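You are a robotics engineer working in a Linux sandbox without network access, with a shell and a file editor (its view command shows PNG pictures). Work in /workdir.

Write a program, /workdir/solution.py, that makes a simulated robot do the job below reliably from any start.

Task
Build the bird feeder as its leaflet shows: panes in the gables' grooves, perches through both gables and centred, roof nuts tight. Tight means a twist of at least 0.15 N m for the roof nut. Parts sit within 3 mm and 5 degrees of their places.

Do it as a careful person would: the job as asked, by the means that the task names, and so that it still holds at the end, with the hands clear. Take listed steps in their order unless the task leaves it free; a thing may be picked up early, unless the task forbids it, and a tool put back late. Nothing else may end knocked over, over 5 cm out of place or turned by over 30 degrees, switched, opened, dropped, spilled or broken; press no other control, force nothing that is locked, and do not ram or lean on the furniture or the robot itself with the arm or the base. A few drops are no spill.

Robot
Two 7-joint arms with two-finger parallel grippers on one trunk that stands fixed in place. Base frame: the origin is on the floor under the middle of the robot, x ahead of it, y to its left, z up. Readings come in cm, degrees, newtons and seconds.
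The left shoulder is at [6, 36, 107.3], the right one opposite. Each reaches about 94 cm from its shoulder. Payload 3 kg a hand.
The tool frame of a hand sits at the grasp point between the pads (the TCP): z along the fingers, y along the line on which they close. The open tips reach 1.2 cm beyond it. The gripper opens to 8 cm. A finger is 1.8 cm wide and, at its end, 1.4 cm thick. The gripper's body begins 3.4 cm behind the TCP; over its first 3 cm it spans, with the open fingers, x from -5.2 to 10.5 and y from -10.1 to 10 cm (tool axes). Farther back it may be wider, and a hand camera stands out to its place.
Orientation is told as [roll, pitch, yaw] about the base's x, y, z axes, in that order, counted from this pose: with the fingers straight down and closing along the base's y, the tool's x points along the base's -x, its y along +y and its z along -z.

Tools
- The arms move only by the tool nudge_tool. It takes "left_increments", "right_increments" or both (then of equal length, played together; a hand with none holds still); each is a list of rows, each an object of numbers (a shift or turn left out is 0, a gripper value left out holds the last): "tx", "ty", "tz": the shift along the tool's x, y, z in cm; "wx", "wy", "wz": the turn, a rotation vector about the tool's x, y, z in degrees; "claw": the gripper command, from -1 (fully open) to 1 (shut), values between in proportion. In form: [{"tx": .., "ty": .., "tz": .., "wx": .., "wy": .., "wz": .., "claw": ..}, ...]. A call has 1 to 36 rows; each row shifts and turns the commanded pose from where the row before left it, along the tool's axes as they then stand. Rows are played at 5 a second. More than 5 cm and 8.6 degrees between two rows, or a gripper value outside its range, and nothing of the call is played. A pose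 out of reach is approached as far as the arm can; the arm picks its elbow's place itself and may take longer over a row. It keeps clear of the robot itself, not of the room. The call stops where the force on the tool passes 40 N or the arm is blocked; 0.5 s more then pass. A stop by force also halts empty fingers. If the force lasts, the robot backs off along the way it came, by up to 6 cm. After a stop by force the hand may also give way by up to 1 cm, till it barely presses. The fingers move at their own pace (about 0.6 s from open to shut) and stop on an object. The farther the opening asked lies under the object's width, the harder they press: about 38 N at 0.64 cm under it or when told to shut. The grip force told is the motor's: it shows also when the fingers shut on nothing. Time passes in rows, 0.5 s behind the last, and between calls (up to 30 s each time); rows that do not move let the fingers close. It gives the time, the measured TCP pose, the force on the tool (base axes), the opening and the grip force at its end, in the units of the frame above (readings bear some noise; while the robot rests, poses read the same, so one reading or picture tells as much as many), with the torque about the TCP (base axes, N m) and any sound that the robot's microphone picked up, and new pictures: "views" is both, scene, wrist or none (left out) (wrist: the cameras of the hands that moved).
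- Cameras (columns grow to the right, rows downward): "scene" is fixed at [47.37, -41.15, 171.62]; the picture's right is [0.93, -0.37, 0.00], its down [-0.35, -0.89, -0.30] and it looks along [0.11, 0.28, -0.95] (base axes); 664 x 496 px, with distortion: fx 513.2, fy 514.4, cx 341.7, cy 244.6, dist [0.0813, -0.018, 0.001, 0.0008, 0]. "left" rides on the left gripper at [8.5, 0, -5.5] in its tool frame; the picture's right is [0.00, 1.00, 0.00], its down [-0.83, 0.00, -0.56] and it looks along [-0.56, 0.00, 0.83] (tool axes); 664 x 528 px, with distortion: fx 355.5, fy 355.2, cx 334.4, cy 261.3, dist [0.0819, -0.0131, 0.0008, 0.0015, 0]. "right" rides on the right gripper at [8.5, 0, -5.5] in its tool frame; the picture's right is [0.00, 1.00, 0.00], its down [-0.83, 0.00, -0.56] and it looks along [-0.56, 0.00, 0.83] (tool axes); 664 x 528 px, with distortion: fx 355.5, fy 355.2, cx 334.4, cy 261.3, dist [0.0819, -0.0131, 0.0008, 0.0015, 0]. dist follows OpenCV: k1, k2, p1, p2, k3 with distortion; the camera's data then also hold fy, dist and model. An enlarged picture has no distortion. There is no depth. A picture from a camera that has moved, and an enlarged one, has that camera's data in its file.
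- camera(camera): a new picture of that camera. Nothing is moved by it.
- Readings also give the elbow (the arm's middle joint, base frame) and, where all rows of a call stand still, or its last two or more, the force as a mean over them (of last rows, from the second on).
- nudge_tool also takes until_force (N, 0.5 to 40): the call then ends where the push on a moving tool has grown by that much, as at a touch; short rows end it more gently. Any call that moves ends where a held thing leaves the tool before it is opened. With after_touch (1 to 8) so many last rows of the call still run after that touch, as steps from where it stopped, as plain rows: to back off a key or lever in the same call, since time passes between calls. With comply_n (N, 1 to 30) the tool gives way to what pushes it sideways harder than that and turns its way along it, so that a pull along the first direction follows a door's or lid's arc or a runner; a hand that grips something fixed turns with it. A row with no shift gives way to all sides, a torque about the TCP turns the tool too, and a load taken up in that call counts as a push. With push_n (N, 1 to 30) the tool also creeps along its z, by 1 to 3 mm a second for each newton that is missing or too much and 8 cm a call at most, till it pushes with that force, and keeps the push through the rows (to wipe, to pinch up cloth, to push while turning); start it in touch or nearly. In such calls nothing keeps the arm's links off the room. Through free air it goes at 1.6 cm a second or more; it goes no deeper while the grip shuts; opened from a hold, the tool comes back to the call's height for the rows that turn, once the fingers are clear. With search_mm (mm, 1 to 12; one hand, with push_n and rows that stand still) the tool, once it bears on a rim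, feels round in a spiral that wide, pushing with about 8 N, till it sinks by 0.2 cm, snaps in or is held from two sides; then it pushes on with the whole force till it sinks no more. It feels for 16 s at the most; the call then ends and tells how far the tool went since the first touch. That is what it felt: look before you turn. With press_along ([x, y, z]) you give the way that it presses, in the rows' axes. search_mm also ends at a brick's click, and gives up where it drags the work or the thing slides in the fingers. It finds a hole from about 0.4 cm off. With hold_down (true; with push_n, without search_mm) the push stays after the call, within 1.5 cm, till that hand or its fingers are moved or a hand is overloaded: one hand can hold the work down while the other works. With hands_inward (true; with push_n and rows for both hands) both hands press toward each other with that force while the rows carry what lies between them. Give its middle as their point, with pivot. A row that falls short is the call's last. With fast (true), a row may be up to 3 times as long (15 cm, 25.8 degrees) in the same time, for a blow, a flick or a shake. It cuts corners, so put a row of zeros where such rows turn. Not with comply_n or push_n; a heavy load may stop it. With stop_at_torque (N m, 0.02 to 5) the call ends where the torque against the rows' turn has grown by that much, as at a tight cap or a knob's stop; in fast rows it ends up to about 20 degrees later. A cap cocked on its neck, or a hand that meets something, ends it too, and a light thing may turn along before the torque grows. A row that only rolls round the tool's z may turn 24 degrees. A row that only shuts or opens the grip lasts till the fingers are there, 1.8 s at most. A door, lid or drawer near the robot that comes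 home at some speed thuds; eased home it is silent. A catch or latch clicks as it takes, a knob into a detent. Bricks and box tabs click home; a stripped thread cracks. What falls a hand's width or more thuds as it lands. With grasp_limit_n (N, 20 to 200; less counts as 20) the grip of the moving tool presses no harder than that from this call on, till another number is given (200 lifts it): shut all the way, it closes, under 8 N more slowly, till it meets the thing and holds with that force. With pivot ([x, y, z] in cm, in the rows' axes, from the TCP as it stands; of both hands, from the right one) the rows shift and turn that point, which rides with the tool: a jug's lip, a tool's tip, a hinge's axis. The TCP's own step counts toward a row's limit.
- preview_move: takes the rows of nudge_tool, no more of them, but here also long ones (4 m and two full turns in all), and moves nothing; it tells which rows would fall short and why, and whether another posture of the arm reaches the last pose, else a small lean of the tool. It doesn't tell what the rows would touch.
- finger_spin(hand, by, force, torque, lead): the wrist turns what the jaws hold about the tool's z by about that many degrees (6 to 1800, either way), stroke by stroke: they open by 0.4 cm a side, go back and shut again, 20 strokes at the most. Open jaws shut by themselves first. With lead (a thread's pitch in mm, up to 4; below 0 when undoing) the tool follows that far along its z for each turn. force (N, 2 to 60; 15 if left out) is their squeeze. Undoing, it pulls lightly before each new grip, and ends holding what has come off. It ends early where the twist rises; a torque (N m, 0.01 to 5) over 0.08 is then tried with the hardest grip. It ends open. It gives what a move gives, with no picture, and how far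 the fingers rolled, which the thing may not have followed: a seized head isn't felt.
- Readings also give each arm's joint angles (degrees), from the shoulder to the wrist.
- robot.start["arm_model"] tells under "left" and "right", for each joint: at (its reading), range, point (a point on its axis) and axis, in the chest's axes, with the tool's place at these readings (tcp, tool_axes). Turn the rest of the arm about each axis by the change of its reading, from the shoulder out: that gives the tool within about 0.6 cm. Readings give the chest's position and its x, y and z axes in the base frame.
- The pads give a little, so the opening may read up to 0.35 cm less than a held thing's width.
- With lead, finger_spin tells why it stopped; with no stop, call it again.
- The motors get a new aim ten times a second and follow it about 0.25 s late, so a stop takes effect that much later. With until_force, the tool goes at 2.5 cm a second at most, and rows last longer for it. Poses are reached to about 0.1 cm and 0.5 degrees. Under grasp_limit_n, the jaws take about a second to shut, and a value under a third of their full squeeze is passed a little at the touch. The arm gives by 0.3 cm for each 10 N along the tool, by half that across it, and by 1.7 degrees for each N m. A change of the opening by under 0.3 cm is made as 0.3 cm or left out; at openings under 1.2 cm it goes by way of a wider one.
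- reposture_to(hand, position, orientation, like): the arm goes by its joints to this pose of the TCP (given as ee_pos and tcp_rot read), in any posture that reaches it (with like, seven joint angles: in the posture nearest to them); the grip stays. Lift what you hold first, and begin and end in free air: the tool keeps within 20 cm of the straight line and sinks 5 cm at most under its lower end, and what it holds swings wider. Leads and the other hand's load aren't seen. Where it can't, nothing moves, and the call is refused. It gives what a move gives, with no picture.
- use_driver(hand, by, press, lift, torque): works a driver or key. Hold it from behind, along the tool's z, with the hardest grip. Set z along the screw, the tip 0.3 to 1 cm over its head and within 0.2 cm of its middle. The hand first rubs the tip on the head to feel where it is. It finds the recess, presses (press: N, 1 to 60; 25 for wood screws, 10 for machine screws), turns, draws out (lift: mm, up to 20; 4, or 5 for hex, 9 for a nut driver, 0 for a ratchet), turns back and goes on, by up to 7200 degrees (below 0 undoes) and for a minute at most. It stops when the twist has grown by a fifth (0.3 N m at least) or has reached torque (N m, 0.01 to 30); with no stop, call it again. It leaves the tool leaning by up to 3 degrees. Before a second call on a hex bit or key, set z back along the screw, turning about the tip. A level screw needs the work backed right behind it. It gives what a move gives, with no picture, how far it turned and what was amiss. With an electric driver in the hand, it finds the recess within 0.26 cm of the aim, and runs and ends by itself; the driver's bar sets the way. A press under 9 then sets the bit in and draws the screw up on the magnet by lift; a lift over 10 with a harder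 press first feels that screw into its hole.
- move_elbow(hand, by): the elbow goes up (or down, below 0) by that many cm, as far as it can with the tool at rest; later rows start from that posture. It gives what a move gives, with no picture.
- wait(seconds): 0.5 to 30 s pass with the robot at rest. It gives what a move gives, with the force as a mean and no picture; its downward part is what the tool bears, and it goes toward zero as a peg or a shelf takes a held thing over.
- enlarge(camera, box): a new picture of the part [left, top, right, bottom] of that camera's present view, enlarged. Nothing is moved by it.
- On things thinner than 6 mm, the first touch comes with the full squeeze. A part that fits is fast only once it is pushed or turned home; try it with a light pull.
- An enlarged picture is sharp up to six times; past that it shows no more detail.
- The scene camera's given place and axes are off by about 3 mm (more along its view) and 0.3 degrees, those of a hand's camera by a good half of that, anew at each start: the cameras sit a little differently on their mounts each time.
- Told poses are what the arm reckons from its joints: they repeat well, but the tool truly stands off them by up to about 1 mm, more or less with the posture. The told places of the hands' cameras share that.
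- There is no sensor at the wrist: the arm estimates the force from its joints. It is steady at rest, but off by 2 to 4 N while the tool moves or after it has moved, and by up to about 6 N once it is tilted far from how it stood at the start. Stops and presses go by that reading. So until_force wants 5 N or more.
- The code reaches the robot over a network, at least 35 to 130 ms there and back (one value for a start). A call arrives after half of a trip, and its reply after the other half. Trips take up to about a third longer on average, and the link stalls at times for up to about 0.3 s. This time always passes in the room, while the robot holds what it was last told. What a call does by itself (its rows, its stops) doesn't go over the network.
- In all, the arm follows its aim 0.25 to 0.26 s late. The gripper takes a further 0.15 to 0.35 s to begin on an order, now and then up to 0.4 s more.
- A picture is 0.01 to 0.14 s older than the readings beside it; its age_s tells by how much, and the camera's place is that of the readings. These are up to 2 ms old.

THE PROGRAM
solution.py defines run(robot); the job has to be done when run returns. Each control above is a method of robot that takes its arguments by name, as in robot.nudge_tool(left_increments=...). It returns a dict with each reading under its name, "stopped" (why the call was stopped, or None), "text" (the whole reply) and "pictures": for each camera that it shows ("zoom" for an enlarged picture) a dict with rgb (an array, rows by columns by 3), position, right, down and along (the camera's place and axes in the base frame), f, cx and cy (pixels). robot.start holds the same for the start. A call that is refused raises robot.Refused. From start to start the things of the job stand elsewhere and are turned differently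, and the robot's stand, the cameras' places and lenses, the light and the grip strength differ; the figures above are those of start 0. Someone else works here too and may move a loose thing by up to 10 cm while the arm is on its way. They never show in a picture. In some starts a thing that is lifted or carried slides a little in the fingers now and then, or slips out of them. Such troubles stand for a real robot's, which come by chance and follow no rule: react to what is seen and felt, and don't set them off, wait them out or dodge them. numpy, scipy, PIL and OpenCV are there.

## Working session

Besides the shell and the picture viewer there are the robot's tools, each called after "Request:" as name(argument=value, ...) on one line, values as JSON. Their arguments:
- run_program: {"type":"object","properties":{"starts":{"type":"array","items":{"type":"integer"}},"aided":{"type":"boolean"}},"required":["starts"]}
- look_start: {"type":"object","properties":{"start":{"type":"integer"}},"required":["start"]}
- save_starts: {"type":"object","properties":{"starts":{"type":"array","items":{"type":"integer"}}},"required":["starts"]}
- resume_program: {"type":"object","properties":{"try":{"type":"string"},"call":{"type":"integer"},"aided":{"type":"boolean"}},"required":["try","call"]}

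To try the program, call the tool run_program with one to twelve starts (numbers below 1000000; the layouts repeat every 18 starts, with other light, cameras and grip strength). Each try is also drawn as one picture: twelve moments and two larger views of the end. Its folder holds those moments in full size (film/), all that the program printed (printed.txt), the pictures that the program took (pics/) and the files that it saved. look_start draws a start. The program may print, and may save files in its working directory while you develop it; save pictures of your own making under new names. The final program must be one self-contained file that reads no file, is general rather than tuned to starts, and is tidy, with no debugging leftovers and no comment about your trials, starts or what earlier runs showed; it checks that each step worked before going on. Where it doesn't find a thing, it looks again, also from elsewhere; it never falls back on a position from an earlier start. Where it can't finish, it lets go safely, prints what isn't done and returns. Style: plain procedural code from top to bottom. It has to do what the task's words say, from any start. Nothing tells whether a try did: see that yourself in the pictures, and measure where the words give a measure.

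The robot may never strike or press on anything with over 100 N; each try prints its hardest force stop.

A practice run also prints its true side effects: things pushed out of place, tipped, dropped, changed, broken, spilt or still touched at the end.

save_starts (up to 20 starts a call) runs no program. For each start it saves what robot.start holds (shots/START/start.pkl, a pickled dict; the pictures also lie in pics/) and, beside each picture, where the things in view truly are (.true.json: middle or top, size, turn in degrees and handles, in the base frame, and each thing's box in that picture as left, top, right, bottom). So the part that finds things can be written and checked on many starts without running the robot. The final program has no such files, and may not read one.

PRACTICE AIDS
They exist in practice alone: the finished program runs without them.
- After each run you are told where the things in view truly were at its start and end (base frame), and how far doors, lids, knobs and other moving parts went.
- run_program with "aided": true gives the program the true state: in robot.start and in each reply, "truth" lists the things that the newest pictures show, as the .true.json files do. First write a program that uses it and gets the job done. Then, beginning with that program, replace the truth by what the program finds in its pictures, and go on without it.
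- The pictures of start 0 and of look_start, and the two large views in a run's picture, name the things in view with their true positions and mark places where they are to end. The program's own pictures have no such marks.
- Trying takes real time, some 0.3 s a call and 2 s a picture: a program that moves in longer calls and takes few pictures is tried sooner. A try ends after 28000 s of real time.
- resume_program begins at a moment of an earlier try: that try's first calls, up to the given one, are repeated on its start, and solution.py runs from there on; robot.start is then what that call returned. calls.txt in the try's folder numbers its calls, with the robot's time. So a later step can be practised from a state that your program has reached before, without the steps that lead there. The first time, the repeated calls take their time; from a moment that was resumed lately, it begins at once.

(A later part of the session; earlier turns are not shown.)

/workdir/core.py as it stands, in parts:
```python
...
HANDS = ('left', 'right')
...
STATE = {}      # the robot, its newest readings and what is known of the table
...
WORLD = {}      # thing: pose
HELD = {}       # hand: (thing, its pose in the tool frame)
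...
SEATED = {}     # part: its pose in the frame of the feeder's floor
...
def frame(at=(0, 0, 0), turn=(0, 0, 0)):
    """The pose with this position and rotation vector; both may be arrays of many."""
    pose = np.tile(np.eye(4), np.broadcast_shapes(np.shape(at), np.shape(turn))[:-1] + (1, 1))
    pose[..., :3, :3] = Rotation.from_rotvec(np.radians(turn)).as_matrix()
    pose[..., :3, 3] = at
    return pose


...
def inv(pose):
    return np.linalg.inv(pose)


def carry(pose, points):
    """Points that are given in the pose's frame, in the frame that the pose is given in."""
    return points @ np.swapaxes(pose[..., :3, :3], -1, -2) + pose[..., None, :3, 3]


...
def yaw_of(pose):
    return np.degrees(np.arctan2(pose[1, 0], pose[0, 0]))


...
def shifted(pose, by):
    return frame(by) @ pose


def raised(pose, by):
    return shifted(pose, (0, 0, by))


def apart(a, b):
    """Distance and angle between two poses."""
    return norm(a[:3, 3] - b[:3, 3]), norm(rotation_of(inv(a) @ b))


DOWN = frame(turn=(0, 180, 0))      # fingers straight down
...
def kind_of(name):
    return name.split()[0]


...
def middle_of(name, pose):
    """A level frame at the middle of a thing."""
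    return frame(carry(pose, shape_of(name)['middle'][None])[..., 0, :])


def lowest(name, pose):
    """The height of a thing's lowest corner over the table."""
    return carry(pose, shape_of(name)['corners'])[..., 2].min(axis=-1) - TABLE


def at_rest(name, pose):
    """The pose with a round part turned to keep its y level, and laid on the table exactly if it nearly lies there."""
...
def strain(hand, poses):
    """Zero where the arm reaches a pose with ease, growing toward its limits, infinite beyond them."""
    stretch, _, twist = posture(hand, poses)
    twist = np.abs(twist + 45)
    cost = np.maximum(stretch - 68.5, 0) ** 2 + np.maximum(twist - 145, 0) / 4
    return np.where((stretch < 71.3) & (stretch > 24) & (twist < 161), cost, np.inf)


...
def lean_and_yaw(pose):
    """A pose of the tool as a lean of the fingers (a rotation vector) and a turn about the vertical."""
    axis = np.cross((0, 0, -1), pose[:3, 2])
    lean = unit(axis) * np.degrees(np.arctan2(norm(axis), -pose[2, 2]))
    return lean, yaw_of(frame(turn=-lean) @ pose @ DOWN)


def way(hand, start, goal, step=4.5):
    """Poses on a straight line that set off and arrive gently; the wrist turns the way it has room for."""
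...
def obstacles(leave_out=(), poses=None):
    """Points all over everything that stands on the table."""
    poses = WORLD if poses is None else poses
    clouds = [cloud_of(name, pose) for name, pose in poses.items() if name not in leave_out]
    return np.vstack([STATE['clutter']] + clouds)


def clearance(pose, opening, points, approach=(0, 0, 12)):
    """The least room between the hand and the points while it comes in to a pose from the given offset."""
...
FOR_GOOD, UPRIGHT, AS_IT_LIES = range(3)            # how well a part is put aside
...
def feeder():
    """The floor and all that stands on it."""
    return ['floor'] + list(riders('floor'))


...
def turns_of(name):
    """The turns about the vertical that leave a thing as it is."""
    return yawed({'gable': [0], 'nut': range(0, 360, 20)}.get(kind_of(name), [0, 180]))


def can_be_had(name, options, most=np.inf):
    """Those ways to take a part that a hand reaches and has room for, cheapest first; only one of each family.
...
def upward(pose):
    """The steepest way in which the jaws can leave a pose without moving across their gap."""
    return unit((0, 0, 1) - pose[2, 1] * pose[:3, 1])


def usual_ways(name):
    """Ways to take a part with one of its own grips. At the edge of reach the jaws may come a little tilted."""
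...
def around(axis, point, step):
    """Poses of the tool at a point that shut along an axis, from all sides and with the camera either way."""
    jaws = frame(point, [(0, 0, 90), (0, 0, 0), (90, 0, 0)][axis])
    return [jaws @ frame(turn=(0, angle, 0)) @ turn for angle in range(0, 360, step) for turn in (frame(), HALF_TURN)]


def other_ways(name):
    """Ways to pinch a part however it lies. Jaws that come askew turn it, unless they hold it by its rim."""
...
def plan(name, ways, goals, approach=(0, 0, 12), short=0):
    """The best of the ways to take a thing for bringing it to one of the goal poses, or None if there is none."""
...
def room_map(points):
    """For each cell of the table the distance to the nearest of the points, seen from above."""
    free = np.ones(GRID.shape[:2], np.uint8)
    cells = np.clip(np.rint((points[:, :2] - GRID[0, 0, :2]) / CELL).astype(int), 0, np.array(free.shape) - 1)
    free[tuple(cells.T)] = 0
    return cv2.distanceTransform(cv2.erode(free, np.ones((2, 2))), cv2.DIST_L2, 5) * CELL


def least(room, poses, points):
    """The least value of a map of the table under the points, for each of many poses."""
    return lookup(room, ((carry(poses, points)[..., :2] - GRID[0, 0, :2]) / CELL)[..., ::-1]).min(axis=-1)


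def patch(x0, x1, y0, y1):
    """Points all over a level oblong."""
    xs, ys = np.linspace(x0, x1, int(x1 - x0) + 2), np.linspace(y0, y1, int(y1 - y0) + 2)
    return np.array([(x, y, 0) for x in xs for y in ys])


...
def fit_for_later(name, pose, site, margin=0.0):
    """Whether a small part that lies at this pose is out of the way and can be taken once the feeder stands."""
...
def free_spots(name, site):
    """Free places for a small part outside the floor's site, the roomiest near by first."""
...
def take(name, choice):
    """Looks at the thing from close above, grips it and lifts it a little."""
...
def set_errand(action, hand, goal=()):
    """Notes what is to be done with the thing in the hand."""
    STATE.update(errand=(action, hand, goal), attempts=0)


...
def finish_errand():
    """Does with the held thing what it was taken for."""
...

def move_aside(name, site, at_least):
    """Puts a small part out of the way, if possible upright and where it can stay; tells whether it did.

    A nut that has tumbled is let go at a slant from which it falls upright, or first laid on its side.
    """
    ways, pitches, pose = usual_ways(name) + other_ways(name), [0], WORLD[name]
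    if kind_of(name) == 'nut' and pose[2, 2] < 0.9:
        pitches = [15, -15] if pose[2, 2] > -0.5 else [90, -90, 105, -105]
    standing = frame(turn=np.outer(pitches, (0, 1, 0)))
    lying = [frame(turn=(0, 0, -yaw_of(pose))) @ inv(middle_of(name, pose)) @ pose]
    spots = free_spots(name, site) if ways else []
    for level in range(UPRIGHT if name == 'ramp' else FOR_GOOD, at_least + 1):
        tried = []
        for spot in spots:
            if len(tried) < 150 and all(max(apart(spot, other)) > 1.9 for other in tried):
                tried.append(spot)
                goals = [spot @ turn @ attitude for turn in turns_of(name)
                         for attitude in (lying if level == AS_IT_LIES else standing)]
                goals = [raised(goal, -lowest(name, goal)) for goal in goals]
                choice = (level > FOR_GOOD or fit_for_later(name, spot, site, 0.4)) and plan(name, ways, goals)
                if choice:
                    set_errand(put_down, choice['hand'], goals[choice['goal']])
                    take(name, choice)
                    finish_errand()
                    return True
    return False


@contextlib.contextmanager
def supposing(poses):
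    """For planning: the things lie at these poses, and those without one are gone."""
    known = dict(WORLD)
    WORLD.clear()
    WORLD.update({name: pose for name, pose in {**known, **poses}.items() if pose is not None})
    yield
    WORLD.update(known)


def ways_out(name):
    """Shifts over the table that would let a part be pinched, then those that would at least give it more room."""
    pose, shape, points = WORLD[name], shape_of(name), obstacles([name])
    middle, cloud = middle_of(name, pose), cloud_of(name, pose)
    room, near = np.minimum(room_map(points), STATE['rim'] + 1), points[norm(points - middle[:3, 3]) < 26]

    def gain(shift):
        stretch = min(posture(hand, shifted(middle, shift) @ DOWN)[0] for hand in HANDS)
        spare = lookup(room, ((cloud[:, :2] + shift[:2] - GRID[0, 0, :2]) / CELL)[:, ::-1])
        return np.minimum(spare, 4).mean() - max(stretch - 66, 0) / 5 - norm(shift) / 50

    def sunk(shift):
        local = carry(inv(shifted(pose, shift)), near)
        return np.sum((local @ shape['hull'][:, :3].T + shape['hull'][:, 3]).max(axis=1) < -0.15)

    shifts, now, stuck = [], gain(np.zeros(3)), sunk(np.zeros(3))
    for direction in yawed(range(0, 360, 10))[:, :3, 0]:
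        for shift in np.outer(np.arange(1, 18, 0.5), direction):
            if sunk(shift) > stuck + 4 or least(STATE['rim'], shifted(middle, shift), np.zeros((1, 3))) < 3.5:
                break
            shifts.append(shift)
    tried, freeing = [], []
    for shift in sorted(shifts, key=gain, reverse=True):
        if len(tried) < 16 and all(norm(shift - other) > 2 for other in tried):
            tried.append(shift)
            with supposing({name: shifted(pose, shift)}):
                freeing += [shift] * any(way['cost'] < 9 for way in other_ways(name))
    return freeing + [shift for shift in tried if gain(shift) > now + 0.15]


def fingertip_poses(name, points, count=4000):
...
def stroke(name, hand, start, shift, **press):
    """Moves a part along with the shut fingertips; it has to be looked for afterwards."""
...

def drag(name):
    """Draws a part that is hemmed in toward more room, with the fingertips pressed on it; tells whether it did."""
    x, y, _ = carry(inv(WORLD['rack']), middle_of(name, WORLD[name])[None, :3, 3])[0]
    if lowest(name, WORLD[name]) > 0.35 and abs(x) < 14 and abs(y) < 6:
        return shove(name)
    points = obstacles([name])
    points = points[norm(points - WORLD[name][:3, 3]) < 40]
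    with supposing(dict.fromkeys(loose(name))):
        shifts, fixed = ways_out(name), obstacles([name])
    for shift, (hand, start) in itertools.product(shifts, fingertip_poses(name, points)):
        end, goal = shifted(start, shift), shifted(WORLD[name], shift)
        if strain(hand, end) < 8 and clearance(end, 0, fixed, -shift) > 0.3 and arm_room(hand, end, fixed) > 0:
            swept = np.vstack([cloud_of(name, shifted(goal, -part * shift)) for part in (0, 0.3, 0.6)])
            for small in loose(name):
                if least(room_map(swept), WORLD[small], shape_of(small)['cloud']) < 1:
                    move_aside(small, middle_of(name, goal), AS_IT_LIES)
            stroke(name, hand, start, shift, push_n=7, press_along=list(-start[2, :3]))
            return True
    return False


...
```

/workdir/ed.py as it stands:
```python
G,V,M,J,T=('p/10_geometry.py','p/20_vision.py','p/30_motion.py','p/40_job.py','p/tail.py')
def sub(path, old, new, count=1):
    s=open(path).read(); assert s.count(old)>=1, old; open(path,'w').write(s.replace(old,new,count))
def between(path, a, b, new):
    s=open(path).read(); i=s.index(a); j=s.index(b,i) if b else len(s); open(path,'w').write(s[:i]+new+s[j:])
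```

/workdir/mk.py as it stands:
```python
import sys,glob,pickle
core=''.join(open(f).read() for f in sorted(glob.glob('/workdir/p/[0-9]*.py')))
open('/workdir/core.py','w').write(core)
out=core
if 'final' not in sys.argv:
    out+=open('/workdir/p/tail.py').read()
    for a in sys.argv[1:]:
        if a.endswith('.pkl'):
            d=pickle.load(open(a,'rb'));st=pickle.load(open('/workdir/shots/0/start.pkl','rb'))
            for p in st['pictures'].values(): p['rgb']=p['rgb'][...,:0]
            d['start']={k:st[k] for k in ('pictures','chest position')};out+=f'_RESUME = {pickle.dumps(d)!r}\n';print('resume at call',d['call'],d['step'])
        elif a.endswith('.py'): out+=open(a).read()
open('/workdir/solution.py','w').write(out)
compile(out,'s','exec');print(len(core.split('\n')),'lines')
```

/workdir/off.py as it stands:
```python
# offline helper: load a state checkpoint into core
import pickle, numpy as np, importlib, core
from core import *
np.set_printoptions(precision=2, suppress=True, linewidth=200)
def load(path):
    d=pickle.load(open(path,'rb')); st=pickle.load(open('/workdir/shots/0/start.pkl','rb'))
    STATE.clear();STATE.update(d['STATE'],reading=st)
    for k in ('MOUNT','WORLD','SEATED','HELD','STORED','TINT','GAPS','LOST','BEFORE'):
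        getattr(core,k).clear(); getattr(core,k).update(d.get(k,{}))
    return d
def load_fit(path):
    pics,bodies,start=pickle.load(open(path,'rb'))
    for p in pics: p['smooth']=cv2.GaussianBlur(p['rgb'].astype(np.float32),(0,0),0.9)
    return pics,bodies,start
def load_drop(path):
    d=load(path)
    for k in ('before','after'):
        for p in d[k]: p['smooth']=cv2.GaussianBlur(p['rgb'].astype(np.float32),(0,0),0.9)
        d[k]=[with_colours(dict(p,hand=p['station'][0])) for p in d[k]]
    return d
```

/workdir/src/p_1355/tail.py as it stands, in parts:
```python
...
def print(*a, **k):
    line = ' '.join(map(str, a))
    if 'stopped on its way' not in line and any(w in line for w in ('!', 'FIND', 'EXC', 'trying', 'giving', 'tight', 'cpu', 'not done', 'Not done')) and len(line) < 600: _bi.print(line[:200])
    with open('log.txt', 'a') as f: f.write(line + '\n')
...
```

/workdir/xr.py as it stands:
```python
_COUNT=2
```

View /workdir/runs/058_start151/film/11_2622s.png

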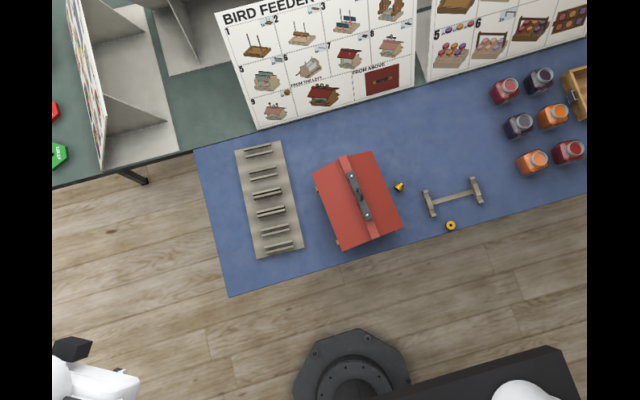

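View /workdir/runs/058_start162/film.png

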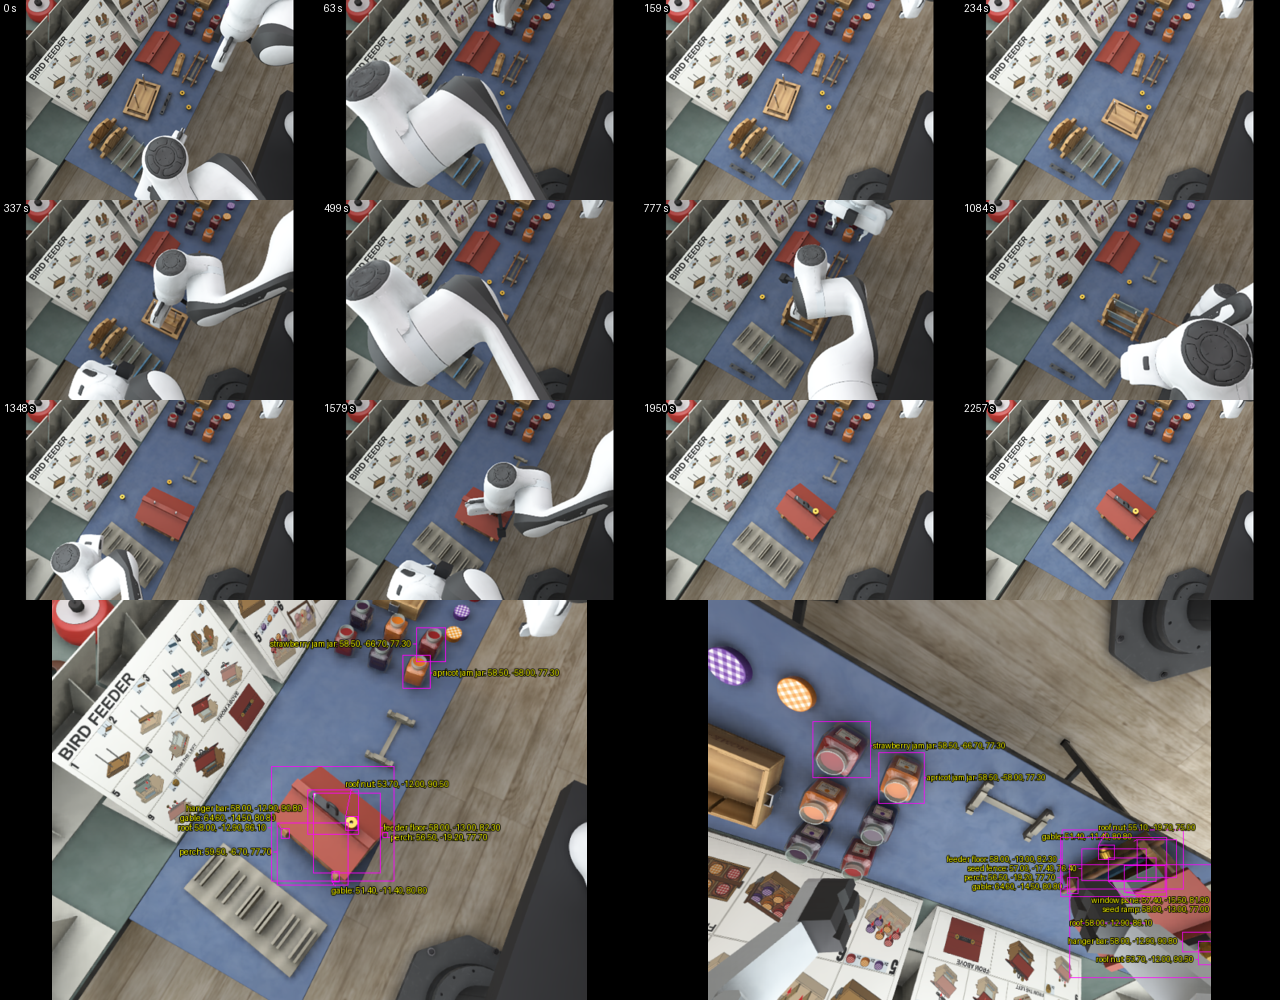

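```bash
cd /workdir && cp -r p src/p_1455 && cat > e.py <<'EOF'
from ed import *
between(J, 'def move_aside(name, site, at_least):', 'def ways_out(name):', '''@contextlib.contextmanager
def supposing(poses):
    """For planning: the things lie at these poses, and those without one are gone."""
    known = dict(WORLD)
    WORLD.clear()
    WORLD.update({name: pose for name, pose in {**known, **poses}.items() if pose is not None})
    yield
    WORLD.update(known)


def can_be_righted(name, pose):
    """Whether a nut that lies on its side at this pose can be pinched slantwise over its head."""
    options = [{'take': jaws @ frame((0, 0, -0.6)), 'cost': 0, 'opening': 3.4, 'up': upward(pose @ jaws)}
               for jaws in around(1, (0, 0, 1.25), 30) if -0.6 < jaws[2, 2] < -0.4 and (pose @ jaws)[2, 2] < 0]
    with supposing({name: pose @ frame(turn=(0, 0, 0))}):
        return any(way['cost'] < 3 for way in can_be_had(name, options))


def move_aside(name, site, at_least):
    """Puts a small part out of the way, if possible upright and where it can stay; tells whether it did.

    A nut that has tumbled is let go at a slant from which it falls upright, or first laid on its side.
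    """
    ways, pitches, pose = usual_ways(name) + other_ways(name), [0], WORLD[name]
    if kind_of(name) == 'nut' and pose[2, 2] < 0.9:
        pitches = [15, -15] if pose[2, 2] > -0.5 else [90, -90, 105, -105]
    standing = frame(turn=np.outer(pitches, (0, 1, 0)))
    lying = [frame(turn=(0, 0, -yaw_of(pose))) @ inv(middle_of(name, pose)) @ pose]
    spots = free_spots(name, site) if ways else []
    for level in range(UPRIGHT if name == 'ramp' else FOR_GOOD, at_least + 1):
        tried = []
        for spot in spots:
            if len(tried) < 150 and all(max(apart(spot, other)) > 1.9 for other in tried):
                tried.append(spot)
                goals = [spot @ turn @ attitude for turn in turns_of(name)
                         for attitude in (lying if level == AS_IT_LIES else standing)]
                goals = [raised(goal, -lowest(name, goal)) for goal in goals]
                choice = (level > FOR_GOOD or fit_for_later(name, spot, site, 0.4)) and plan(name, ways, goals)
                if choice and kind_of(name) == 'nut' and abs(goals[0][2, 2]) < 0.5:
                    goals = [goal for goal in goals if can_be_righted(name, at_rest(name, goal))]
                    choice = goals and plan(name, ways, goals)
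                if choice:
                    set_errand(put_down, choice['hand'], goals[choice['goal']])
                    take(name, choice)
                    finish_errand()
                    return True
    return False


''')
sub(J, "    with supposing({name: pose @ frame(turn=(0, 0, 0))}):", "    with supposing({name: pose}):")
sub(J, '''def drag(name):
''', '''def push_feeder(name):
    """Pushes the feeder by its roof away from a part that lies under the eaves; tells whether it did."""
    floor, others = WORLD['floor'], obstacles(feeder() + [name])
    x, y, _ = carry(inv(floor), middle_of(name, WORLD[name])[None, :3, 3])[0]
    room, away = np.minimum(room_map(others), STATE['rim'] + 2), -np.sign(y) * floor[:3, 1]
    choices = (5, 4, 3, 2), (0, 180), HANDS
    for length, yaw, hand in itertools.product(*choices) if 'roof' in SEATED and abs(x) < 11 and abs(y) < 11 else ():
        start, shift = shifted(floor @ frame((0, 0, 9.8), (0, 0, 90 + yaw)) @ DOWN, -9.3 * away), (length + 1) * away
        if (least(room, shifted(floor, length * away), patch(-9.5, 9.5, -7.5, 7.5)) > 0.5
                and max(strain(hand, start), strain(hand, shifted(start, shift))) < 8
                and clearance(start, 0, obstacles()) > 0.2):
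            stroke('floor', hand, start, shift)
            return True
    return False


def drag(name):
''')
sub(J, '''            stroke(name, hand, start, shift, push_n=7, press_along=list(-start[2, :3]))
            return True
    return False
''', '''            stroke(name, hand, start, shift, push_n=7, press_along=list(-start[2, :3]))
            return True
    return push_feeder(name)
''')
EOF
python e.py && python mk.py && cat > t44.py <<'EOF'
from off import *
import time, core
def stub_take(name, choice):
    print('take', choice['hand'], choice['grip'][:3,3], choice['grip'][:3,2], 'goal', STATE['errand'][2][:3,3], STATE['errand'][2][:3,2], 'hand at end', lean_and_yaw(choice['end']))
core.take=stub_take; core.finish_errand=lambda: None
core.stroke=lambda *a,**k: print('stroke',a[0],a[1],a[2][:3,3],lean_and_yaw(a[2]),a[3])
load('runs/058_start151/state_slip605.pkl'); HELD.clear()
for f in ('find617','find645','find672','find696'):
    WORLD.update(pickle.load(open(f'runs/058_start151/{f}_nut1.pkl','rb'))[2])
    print(f, WORLD['nut 1'][:3,3], WORLD['nut 1'][:3,2], WORLD['floor'][:3,3])
    for k in range(3):
        t=time.time(); r=move_aside('nut 1', WORLD['floor'], AS_IT_LIES); print(r, time.time()-t)
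        if not r: break
        WORLD['nut 1']=at_rest('nut 1',STATE['errand'][2])
        if WORLD['nut 1'][2,2]>0.9: break
load('runs/058_start162/state_slip728.pkl'); HELD.clear()
WORLD.update(pickle.load(open(f'runs/058_start162/find756_nut2.pkl','rb'))[2])
print(inv(WORLD['floor'])@WORLD['nut 2']); print(push_feeder('nut 2'))
EOF
python t44.py
```

```text
2246 lines
find617 [64.49 12.94 76.13] [-0.01 -0.46 -0.89] [ 60.54 -14.14  74.  ]
take right [0.59 0.   0.66] [-0.71  0.    0.71] goal [ 65.   -32.    75.53] [ 0.17 -0.95 -0.26] hand at end (array([-29.54,  -5.21,  -0.  ]), np.float64(100.0))
True 6.6310625076293945
take right [0.6  0.   1.25] [-1.  0. -0.] goal [ 62.84 -25.1   75.53] [ 0.17 -0.95 -0.26] hand at end (array([14.77,  2.6 ,  0.  ]), np.float64(99.99999999999997))
True 21.246437072753906
take right [0.6  0.   1.25] [-1.  0. -0.] goal [ 62.84 -25.1   75.53] [ 0.17 -0.95 -0.26] hand at end (array([14.77,  2.6 ,  0.  ]), np.float64(99.99999999999997))
True 22.267526626586914
find645 [64.62 12.97 76.12] [-0.01 -0.44 -0.9 ] [ 60.54 -14.15  74.  ]
take right [0.78 0.   0.47] [-0.71  0.    0.71] goal [ 65.   -32.    75.53] [ 0.17 -0.95 -0.26] hand at end (array([-29.54,  -5.21,  -0.  ]), np.float64(100.0))
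True 7.057251691818237
take right [0.6  0.   1.25] [-1.  0. -0.] goal [ 62.84 -25.1   75.53] [ 0.17 -0.95 -0.26] hand at end (array([14.77,  2.6 ,  0.  ]), np.float64(99.99999999999997))
True 22.0279700756073
take right [0.6  0.   1.25] [-1.  0. -0.] goal [ 62.84 -25.1   75.53] [ 0.17 -0.95 -0.26] hand at end (array([14.77,  2.6 ,  0.  ]), np.float64(99.99999999999997))
True 21.732098817825317
find672 [ 64.97 -30.19  75.15] [-0.77  0.64  0.  ] [ 60.53 -14.08  74.  ]
take right [0.6  0.   1.25] [-1.  0. -0.] goal [ 63.84 -25.06  75.08] [ 0.17 -0.98  0.  ] hand at end (array([-0.24, -0.04, -0.  ]), np.float64(99.99999999999316))
True 21.929576873779297
take right [0.52 0.   1.55] [-0.87  0.   -0.5 ] goal [ 65.   -30.    74.19] [-0.2   0.17  0.97] hand at end (array([28.93, 34.47,  0.  ]), np.float64(-40.00000000000002))
True 4.840089321136475
find696 [ 62.32 -26.96  75.08] [-0.5   0.87 -0.  ] [ 60.46 -14.07  74.01]
take right [0.52 0.   0.95] [-0.87  0.    0.5 ] goal [ 65.95 -32.    75.08] [-1.  0. -0.] hand at end (array([ 0.  , 29.91,  0.  ]), np.float64(179.99999999999812))
True 26.050190925598145
take right [0.85 0.   1.74] [-0.87  0.   -0.5 ] goal [ 65.   -30.    74.19] [-0.2   0.17  0.97] hand at end (array([28.93, 34.47,  0.  ]), np.float64(-40.00000000000002))
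True 2.175283670425415
[[ 0.14  0.13 -0.98 -0.19]
 [-0.02  0.99  0.13 -7.43]
 [ 0.99 -0.    0.14  1.33]
 [ 0.    0.    0.    1.  ]]
stroke floor right [ 56.01 -22.05  83.8 ] (array([ 0.02, -0.02,  0.  ]), np.float64(76.67077554697828)) [1.38 5.84 0.  ]
True
```

```bash
cd /workdir && echo "_COUNT=4" > xr.py && python mk.py runs/058_start162/state_slip728.pkl xr.py
```

```text
resume at call 728 nut 2
2246 lines
```

Request:
resume_program(try="058_start162", call=728)

```text
start 162: the program ran to its end; ended at 2896 s after 261 calls; force stops 0; side effects: none; picture: runs/059_start162/film.png
truly, at the start (base frame, cm): feeder floor middle [70.9, -15.2, 82.3], turned -81.0 degrees; gable middle [71.0, 6.6, 80.6], turned -10.0 degrees; seed fence middle [52.5, 9.7, 76.2], turned -100.0 degrees; window pane middle [61.1, 8.2, 78.1], turned -100.0 degrees; perch middle [54.4, -39.7, 75.6], turned -90.0 degrees; gable middle [76.9, 5.6, 80.6], turned -10.0 degrees; seed fence middle [56.7, 9.0, 76.2], turned -100.0 degrees; window pane middle [65.6, 7.5, 78.1], turned -100.0 degrees; perch middle [58.6, -39.7, 75.6], turned -90.0 degrees; seed ramp middle [64.4, -38.2, 75.0], turned -80.0 degrees; roof middle [76.4, -40.2, 76.6], turned -91.0 degrees; hanger bar middle [60.9, -18.6, 76.0], turned -85.0 degrees; roof nut middle [51.1, -21.2, 74.9], turned 27.0 degrees; roof nut middle [56.5, -25.8, 74.9], turned 74.0 degrees; board rack middle [64.7, 7.6, 75.5], turned -100.0 degrees; dowel rest middle [56.5, -39.7, 74.8], turned -90.0 degrees
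truly, at the end (base frame, cm): feeder floor middle [59.1, -8.1, 82.3], turned -14.0 degrees; gable middle [65.7, -9.7, 80.8], turned -14.0 degrees; seed fence middle [60.2, -3.6, 76.4], turned 166.0 degrees; window pane middle [58.4, -10.7, 81.9], turned 166.0 degrees; perch middle [60.6, -1.9, 77.7], turned -14.0 degrees; gable middle [52.4, -6.5, 80.8], turned 166.0 degrees; seed fence middle [58.0, -12.6, 76.4], turned 166.0 degrees; window pane middle [59.7, -5.6, 81.9], turned 166.0 degrees; perch middle [57.5, -14.4, 77.7], turned -14.0 degrees; seed ramp middle [59.1, -8.1, 77.0], turned -14.0 degrees; roof middle [59.1, -8.1, 86.1], turned -13.0 degrees; hanger bar middle [59.1, -8.1, 90.8], turned -13.0 degrees; roof nut middle [55.7, -19.9, 75.1], turned 74.0 degrees; roof nut middle [54.8, -7.1, 90.5], turned 44.0 degrees; apricot jam jar middle [58.5, -58.0, 77.3], turned -86.0 degrees; strawberry jam jar middle [58.5, -66.7, 77.3], turned -96.0 degrees
[1834s c748] FIND nut 2 [ 64.12 -28.1 ] -> (array([ 56.22, -20.18]), -21)
[1878s c752] ! dragged True nut 2 [0. 0. 0.]
the nut had to be drawn out first; trying again
[1889s c758] FIND floor [59.52 -7.14] -> (array([59.2 , -8.06]), -14)
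[1923s c766] FIND nut 2 [ 56.22 -20.18] -> (array([ 55.14, -19.77]), -180)
the nut is not where it was; trying again
[2004s c782] FIND nut 2 [ 55.14 -19.77] -> (array([ 55.18, -19.8 ]), -180)
the nut is not where it was; trying again
[2086s c799] FIND nut 2 [ 55.18 -19.8 ] -> None
[2134s c809] FIND nut 2 [ 55.18 -19.8 ] -> (array([ 55.18, -19.77]), 0)
the nut is not where it was; trying again
[2213s c825] FIND nut 2 [ 55.18 -19.77] -> (array([ 54.79, -20.42]), -121)
the nut does not stand where it was put; trying again
[2303s c850] FIND nut 2 [ 55.59 -20.71] -> (array([ 55.69, -20.72]), -121)
the nut does not stand where it was put; trying again
[2390s c874] FIND nut 2 [ 55.59 -20.71] -> (array([ 55.66, -20.79]), -121)
the nut does not stand where it was put; trying again
[2481s c898] FIND nut 2 [ 55.59 -20.71] -> (array([ 55.65, -20.81]), -121)
the nut does not stand where it was put; trying again
[2569s c923] FIND nut 2 [ 55.59 -20.71] -> (array([ 56.04, -20.12]), -180)
the nut is not where it was; trying again
[2646s c938] FIND nut 2 [ 56.04 -20.12] -> None
[2689s c946] FIND nut 2 [ 56.04 -20.12] -> (array([ 56.04, -20.13]), -180)
the nut is not where it was; trying again
[2768s c962] FIND nut 2 [ 56.04 -20.13] -> (array([ 56.07, -20.12]), -180)
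the nut is not where it was; trying again
[2841s c977] FIND nut 2 [ 56.07 -20.12] -> (array([ 55.63, -20.75]), -121)
Not done ['nut 2', 'nut 1', 'perch 1', 'perch 2']
cpu 913 end [2896s c989]
```

```bash
cd /workdir && cut -c1-250 runs/059_start162/log.txt | grep -v "other ways" | sed -n 14,62p
```

```text
[1889s c758]   best006 nut 2 share 0.75 [ 55.14 -19.18  72.7 ] z [-0.93  0.36  0.11] y [0.36 0.93 0.  ] low -2.41 others [0.73 0.68 0.78 0.64 0.62 0.63 0.57 0.42 0.38 0.38 0.35]
[1923s c766]   best007 nut 2 share 0.56 [ 55.04 -19.63  75.47] z [ 0.5  -0.71  0.49] y [-0.23 -0.66 -0.72] low 0.40 others [0.54 0.56 0.39]
[1923s c766]   best008 nut 2 share 0.64 [ 55.13 -19.75  75.16] z [-0.01  0.02 -1.  ] y [-0.    1.    0.02] low 0.19 others [0.55 0.57 0.56 0.54 0.53 0.51 0.5  0.48 0.51 0.47 0.5  0.47 0.47 0.47 0.51 0.43 0.45 0.44 0.46 0.42 0.46 0.44 0.42 0.44 0.44 0
[1923s c766] FIND nut 2 [ 56.22 -20.18] -> (array([ 55.14, -19.77]), -180)
[1923s c766] take nut 2 left cost 11.2 grip [-0.78  0.    0.47] lean/yaw [ 29. -34.   0.] -140.0 stretch/q7 [ 69.2 -56.1]
[1963s c769]   fit9 nut 2 q0.42 d[0.2  0.22 0.01] [ 0. -0. -0.] sway 0.00/0.00
the nut is not where it was; trying again
[1975s c774]   cand nut 2 [(0.48, array([ 55., -20.])), (0.25, array([ 55.5, -15.5]))]
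[1975s c774]   best010 nut 2 share 0.69 [ 55.48 -19.66  74.94] z [ 0.02  0.02 -1.  ] y [-0.    1.    0.02] low -0.04 others [0.67 0.67 0.63 0.67 0.55 0.54 0.   0.   0.   0.   0.   0.   0.  ]
[2004s c782]   best011 nut 2 share 0.63 [ 55.23 -19.75  74.93] z [ 0.01  0.02 -1.  ] y [-0.    1.    0.02] low -0.05 others [0.56 0.57 0.52]
[2004s c782]   best012 nut 2 share 0.63 [ 55.19 -19.78  74.92] z [-0.02 -0.   -1.  ] y [-0.  1. -0.] low -0.05 others [0.6  0.61 0.56 0.54 0.58 0.55 0.54 0.56 0.56 0.54 0.53 0.52 0.54 0.51 0.53 0.54 0.54 0.5  0.52 0.49 0.49 0.49 0.47 0.42 0.43 0.46 0
[2004s c782] FIND nut 2 [ 55.14 -19.77] -> (array([ 55.18, -19.8 ]), -180)
[2004s c782] take nut 2 left cost 11.2 grip [-0.78  0.    0.47] lean/yaw [ 29. -34.   0.] -140.0 stretch/q7 [ 69.2 -56.2]
[2044s c785]   fit13 nut 2 q0.44 d[0.15 0.25 0.  ] [ 0. -0. -0.] sway 0.00/0.00
the nut is not where it was; trying again
[2054s c788]   elbow left [-5. 19. 37. 85. -5. 89. 32.] [24. 16.  2. 85.  5. 89. 25.]
[2058s c791]   cand nut 2 [(0.48, array([ 55.5, -20. ])), (0.39, array([ 55.5, -15.5]))]
[2058s c791]   best014 nut 2 share 0.67 [ 55.48 -19.67  74.94] z [ 0.01  0.01 -1.  ] y [-0.    1.    0.01] low -0.03 others [0.66 0.66 0.64 0.61 0.61 0.6  0.   0.   0.   0.   0.   0.   0.  ]
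[2086s c799]   best015 nut 2 share 0.60 [ 55.25 -19.76  74.89] z [ 0.    0.02 -1.  ] y [-0.    1.    0.02] low -0.08 others [0.57 0.53 0.54]
[2086s c799]   best016 nut 2 share 0.61 [ 55.22 -19.77  74.88] z [ 0.    0.02 -1.  ] y [-0.    1.    0.02] low -0.09 others [0.62 0.6  0.57 0.53 0.56 0.55 0.58 0.49 0.53 0.54 0.5  0.57 0.5  0.49 0.51 0.54 0.47 0.49 0.51 0.49 0.49 0.49 0.45 0.45 0.4  
[2086s c799] FIND nut 2 [ 55.18 -19.8 ] -> None
[2110s c801]   cand nut 2 [(0.59, array([ 55.5, -19.5]))]
[2110s c801]   best017 nut 2 share 0.78 [ 55.67 -19.59  75.  ] z [-0.01  0.02 -1.  ] y [-0.    1.    0.02] low 0.03 others [0.76 0.67 0.63 0.66 0.67 0.   0.   0.49 0.   0.   0.   0.  ]
[2134s c809]   best018 nut 2 share 0.63 [ 55.24 -19.74  74.93] z [-0.01  0.04 -1.  ] y [-0.    1.    0.04] low -0.06 others [0.55 0.6  0.54]
[2134s c809]   best019 nut 2 share 0.65 [ 55.19 -19.75  74.93] z [-0.02  0.04 -1.  ] y [ 0.   -1.   -0.04] low -0.06 others [0.67 0.63 0.57 0.53 0.62 0.59 0.58 0.56 0.58 0.56 0.56 0.5  0.52 0.51 0.52 0.53 0.57 0.5  0.51 0.48 0.5  0.47 0.5  0.47 0.45 
[2134s c809] FIND nut 2 [ 55.18 -19.8 ] -> (array([ 55.18, -19.77]), 0)
[2134s c809] take nut 2 left cost 11.2 grip [0.78 0.   0.47] lean/yaw [ 29. -34.   0.] -140.0 stretch/q7 [ 69.2 -56.1]
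[2173s c812]   fit20 nut 2 q0.46 d[0.18 0.23 0.01] [ 0. -0. -0.] sway 0.00/0.00
the nut is not where it was; trying again
[2185s c817]   cand nut 2 [(0.46, array([ 55., -20.])), (0.41, array([ 55.5, -15. ]))]
[2185s c817]   best021 nut 2 share 0.62 [ 55.25 -19.56  74.81] z [-0.01 -0.    1.  ] y [-0.7  -0.72 -0.01] low -0.15 others [0.67 0.68 0.64 0.61 0.57 0.5  0.   0.   0.   0.   0.   0.   0.  ]
[2213s c825]   best022 nut 2 share 0.82 [ 55.2  -19.71  75.09] z [0.44 0.74 0.5 ] y [ 0.69 -0.64  0.34] low -0.00 others [0.58 0.52 0.5 ]
[2213s c825]   best023 nut 2 share 0.82 [ 55.21 -19.71  75.07] z [0.44 0.74 0.51] y [ 0.69 -0.64  0.34] low -0.02 others [0.83 0.62 0.63 0.6  0.59 0.51 0.56 0.56 0.57 0.54 0.53 0.5  0.54 0.52 0.52 0.47 0.48 0.52 0.5  0.44 0.42 0.46 0.49 0.48 0.43 0.4
[2213s c825] FIND nut 2 [ 55.18 -19.77] -> (array([ 54.79, -20.42]), -121)
[2213s c825] take nut 2 right cost 2.1 grip [0.58 0.   1.41] lean/yaw [13. -8.  0.] 59.0 stretch/q7 [  47.  -118.4]
[2246s c827]   fit24 nut 2 q0.77 d[-0.    0.03 -0.01] [-0.   -0.    0.64] sway 0.00/0.00
[2256s c832]   took nut 2 gap 2.04 44.1
the nut does not stand where it was put; trying again
[2278s c842]   elbow right [-42.   5.  44. 101.  -3.  87.   3.] [ -3.   4.   3. 102.   0.  86.   0.]
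[2278s c843]   cand nut 2 [(0.67, array([ 56., -20.]))]
[2278s c843]   best025 nut 2 share 0.72 [ 56.08 -19.99  75.01] z [0.44 0.76 0.49] y [ 0.87 -0.5   0.  ] low -0.10 others [0.76 0.74 0.76 0.74 0.73 0.69 0.58 0.58 0.51 0.   0.   0.39]
[2303s c850]   best026 nut 2 share 0.84 [ 56.11 -20.02  75.05] z [0.45 0.74 0.51] y [ 0.86 -0.51 -0.01] low -0.06 others [0.58 0.54 0.5 ]
[2303s c850]   best027 nut 2 share 0.84 [ 56.12 -20.02  75.06] z [0.45 0.74 0.51] y [ 0.86 -0.51 -0.01] low -0.05 others [0.83 0.58 0.59 0.6  0.57 0.55 0.54 0.53 0.54 0.52 0.54 0.49 0.52 0.53 0.53 0.51 0.52 0.51 0.48 0.48 0.43 0.47 0.47 0.44 0.41 0.4
[2303s c850] FIND nut 2 [ 55.59 -20.71] -> (array([ 55.69, -20.72]), -121)
[2303s c850] take nut 2 right cost 2.1 grip [0.58 0.   1.41] lean/yaw [13. -8.  0.] 59.0 stretch/q7 [  47.1 -114.4]
[2335s c852]   fit28 nut 2 q0.77 d[-0.03  0.04 -0.01] [-0.   -0.    0.95] sway 0.00/0.00
[2345s c857]   took nut 2 gap 2.07 44.2
the nut does not stand where it was put; trying again
[2366s c867]   cand nut 2 [(0.44, array([ 56., -20.])), (0.24, array([ 55.5, -15.5]))]
```

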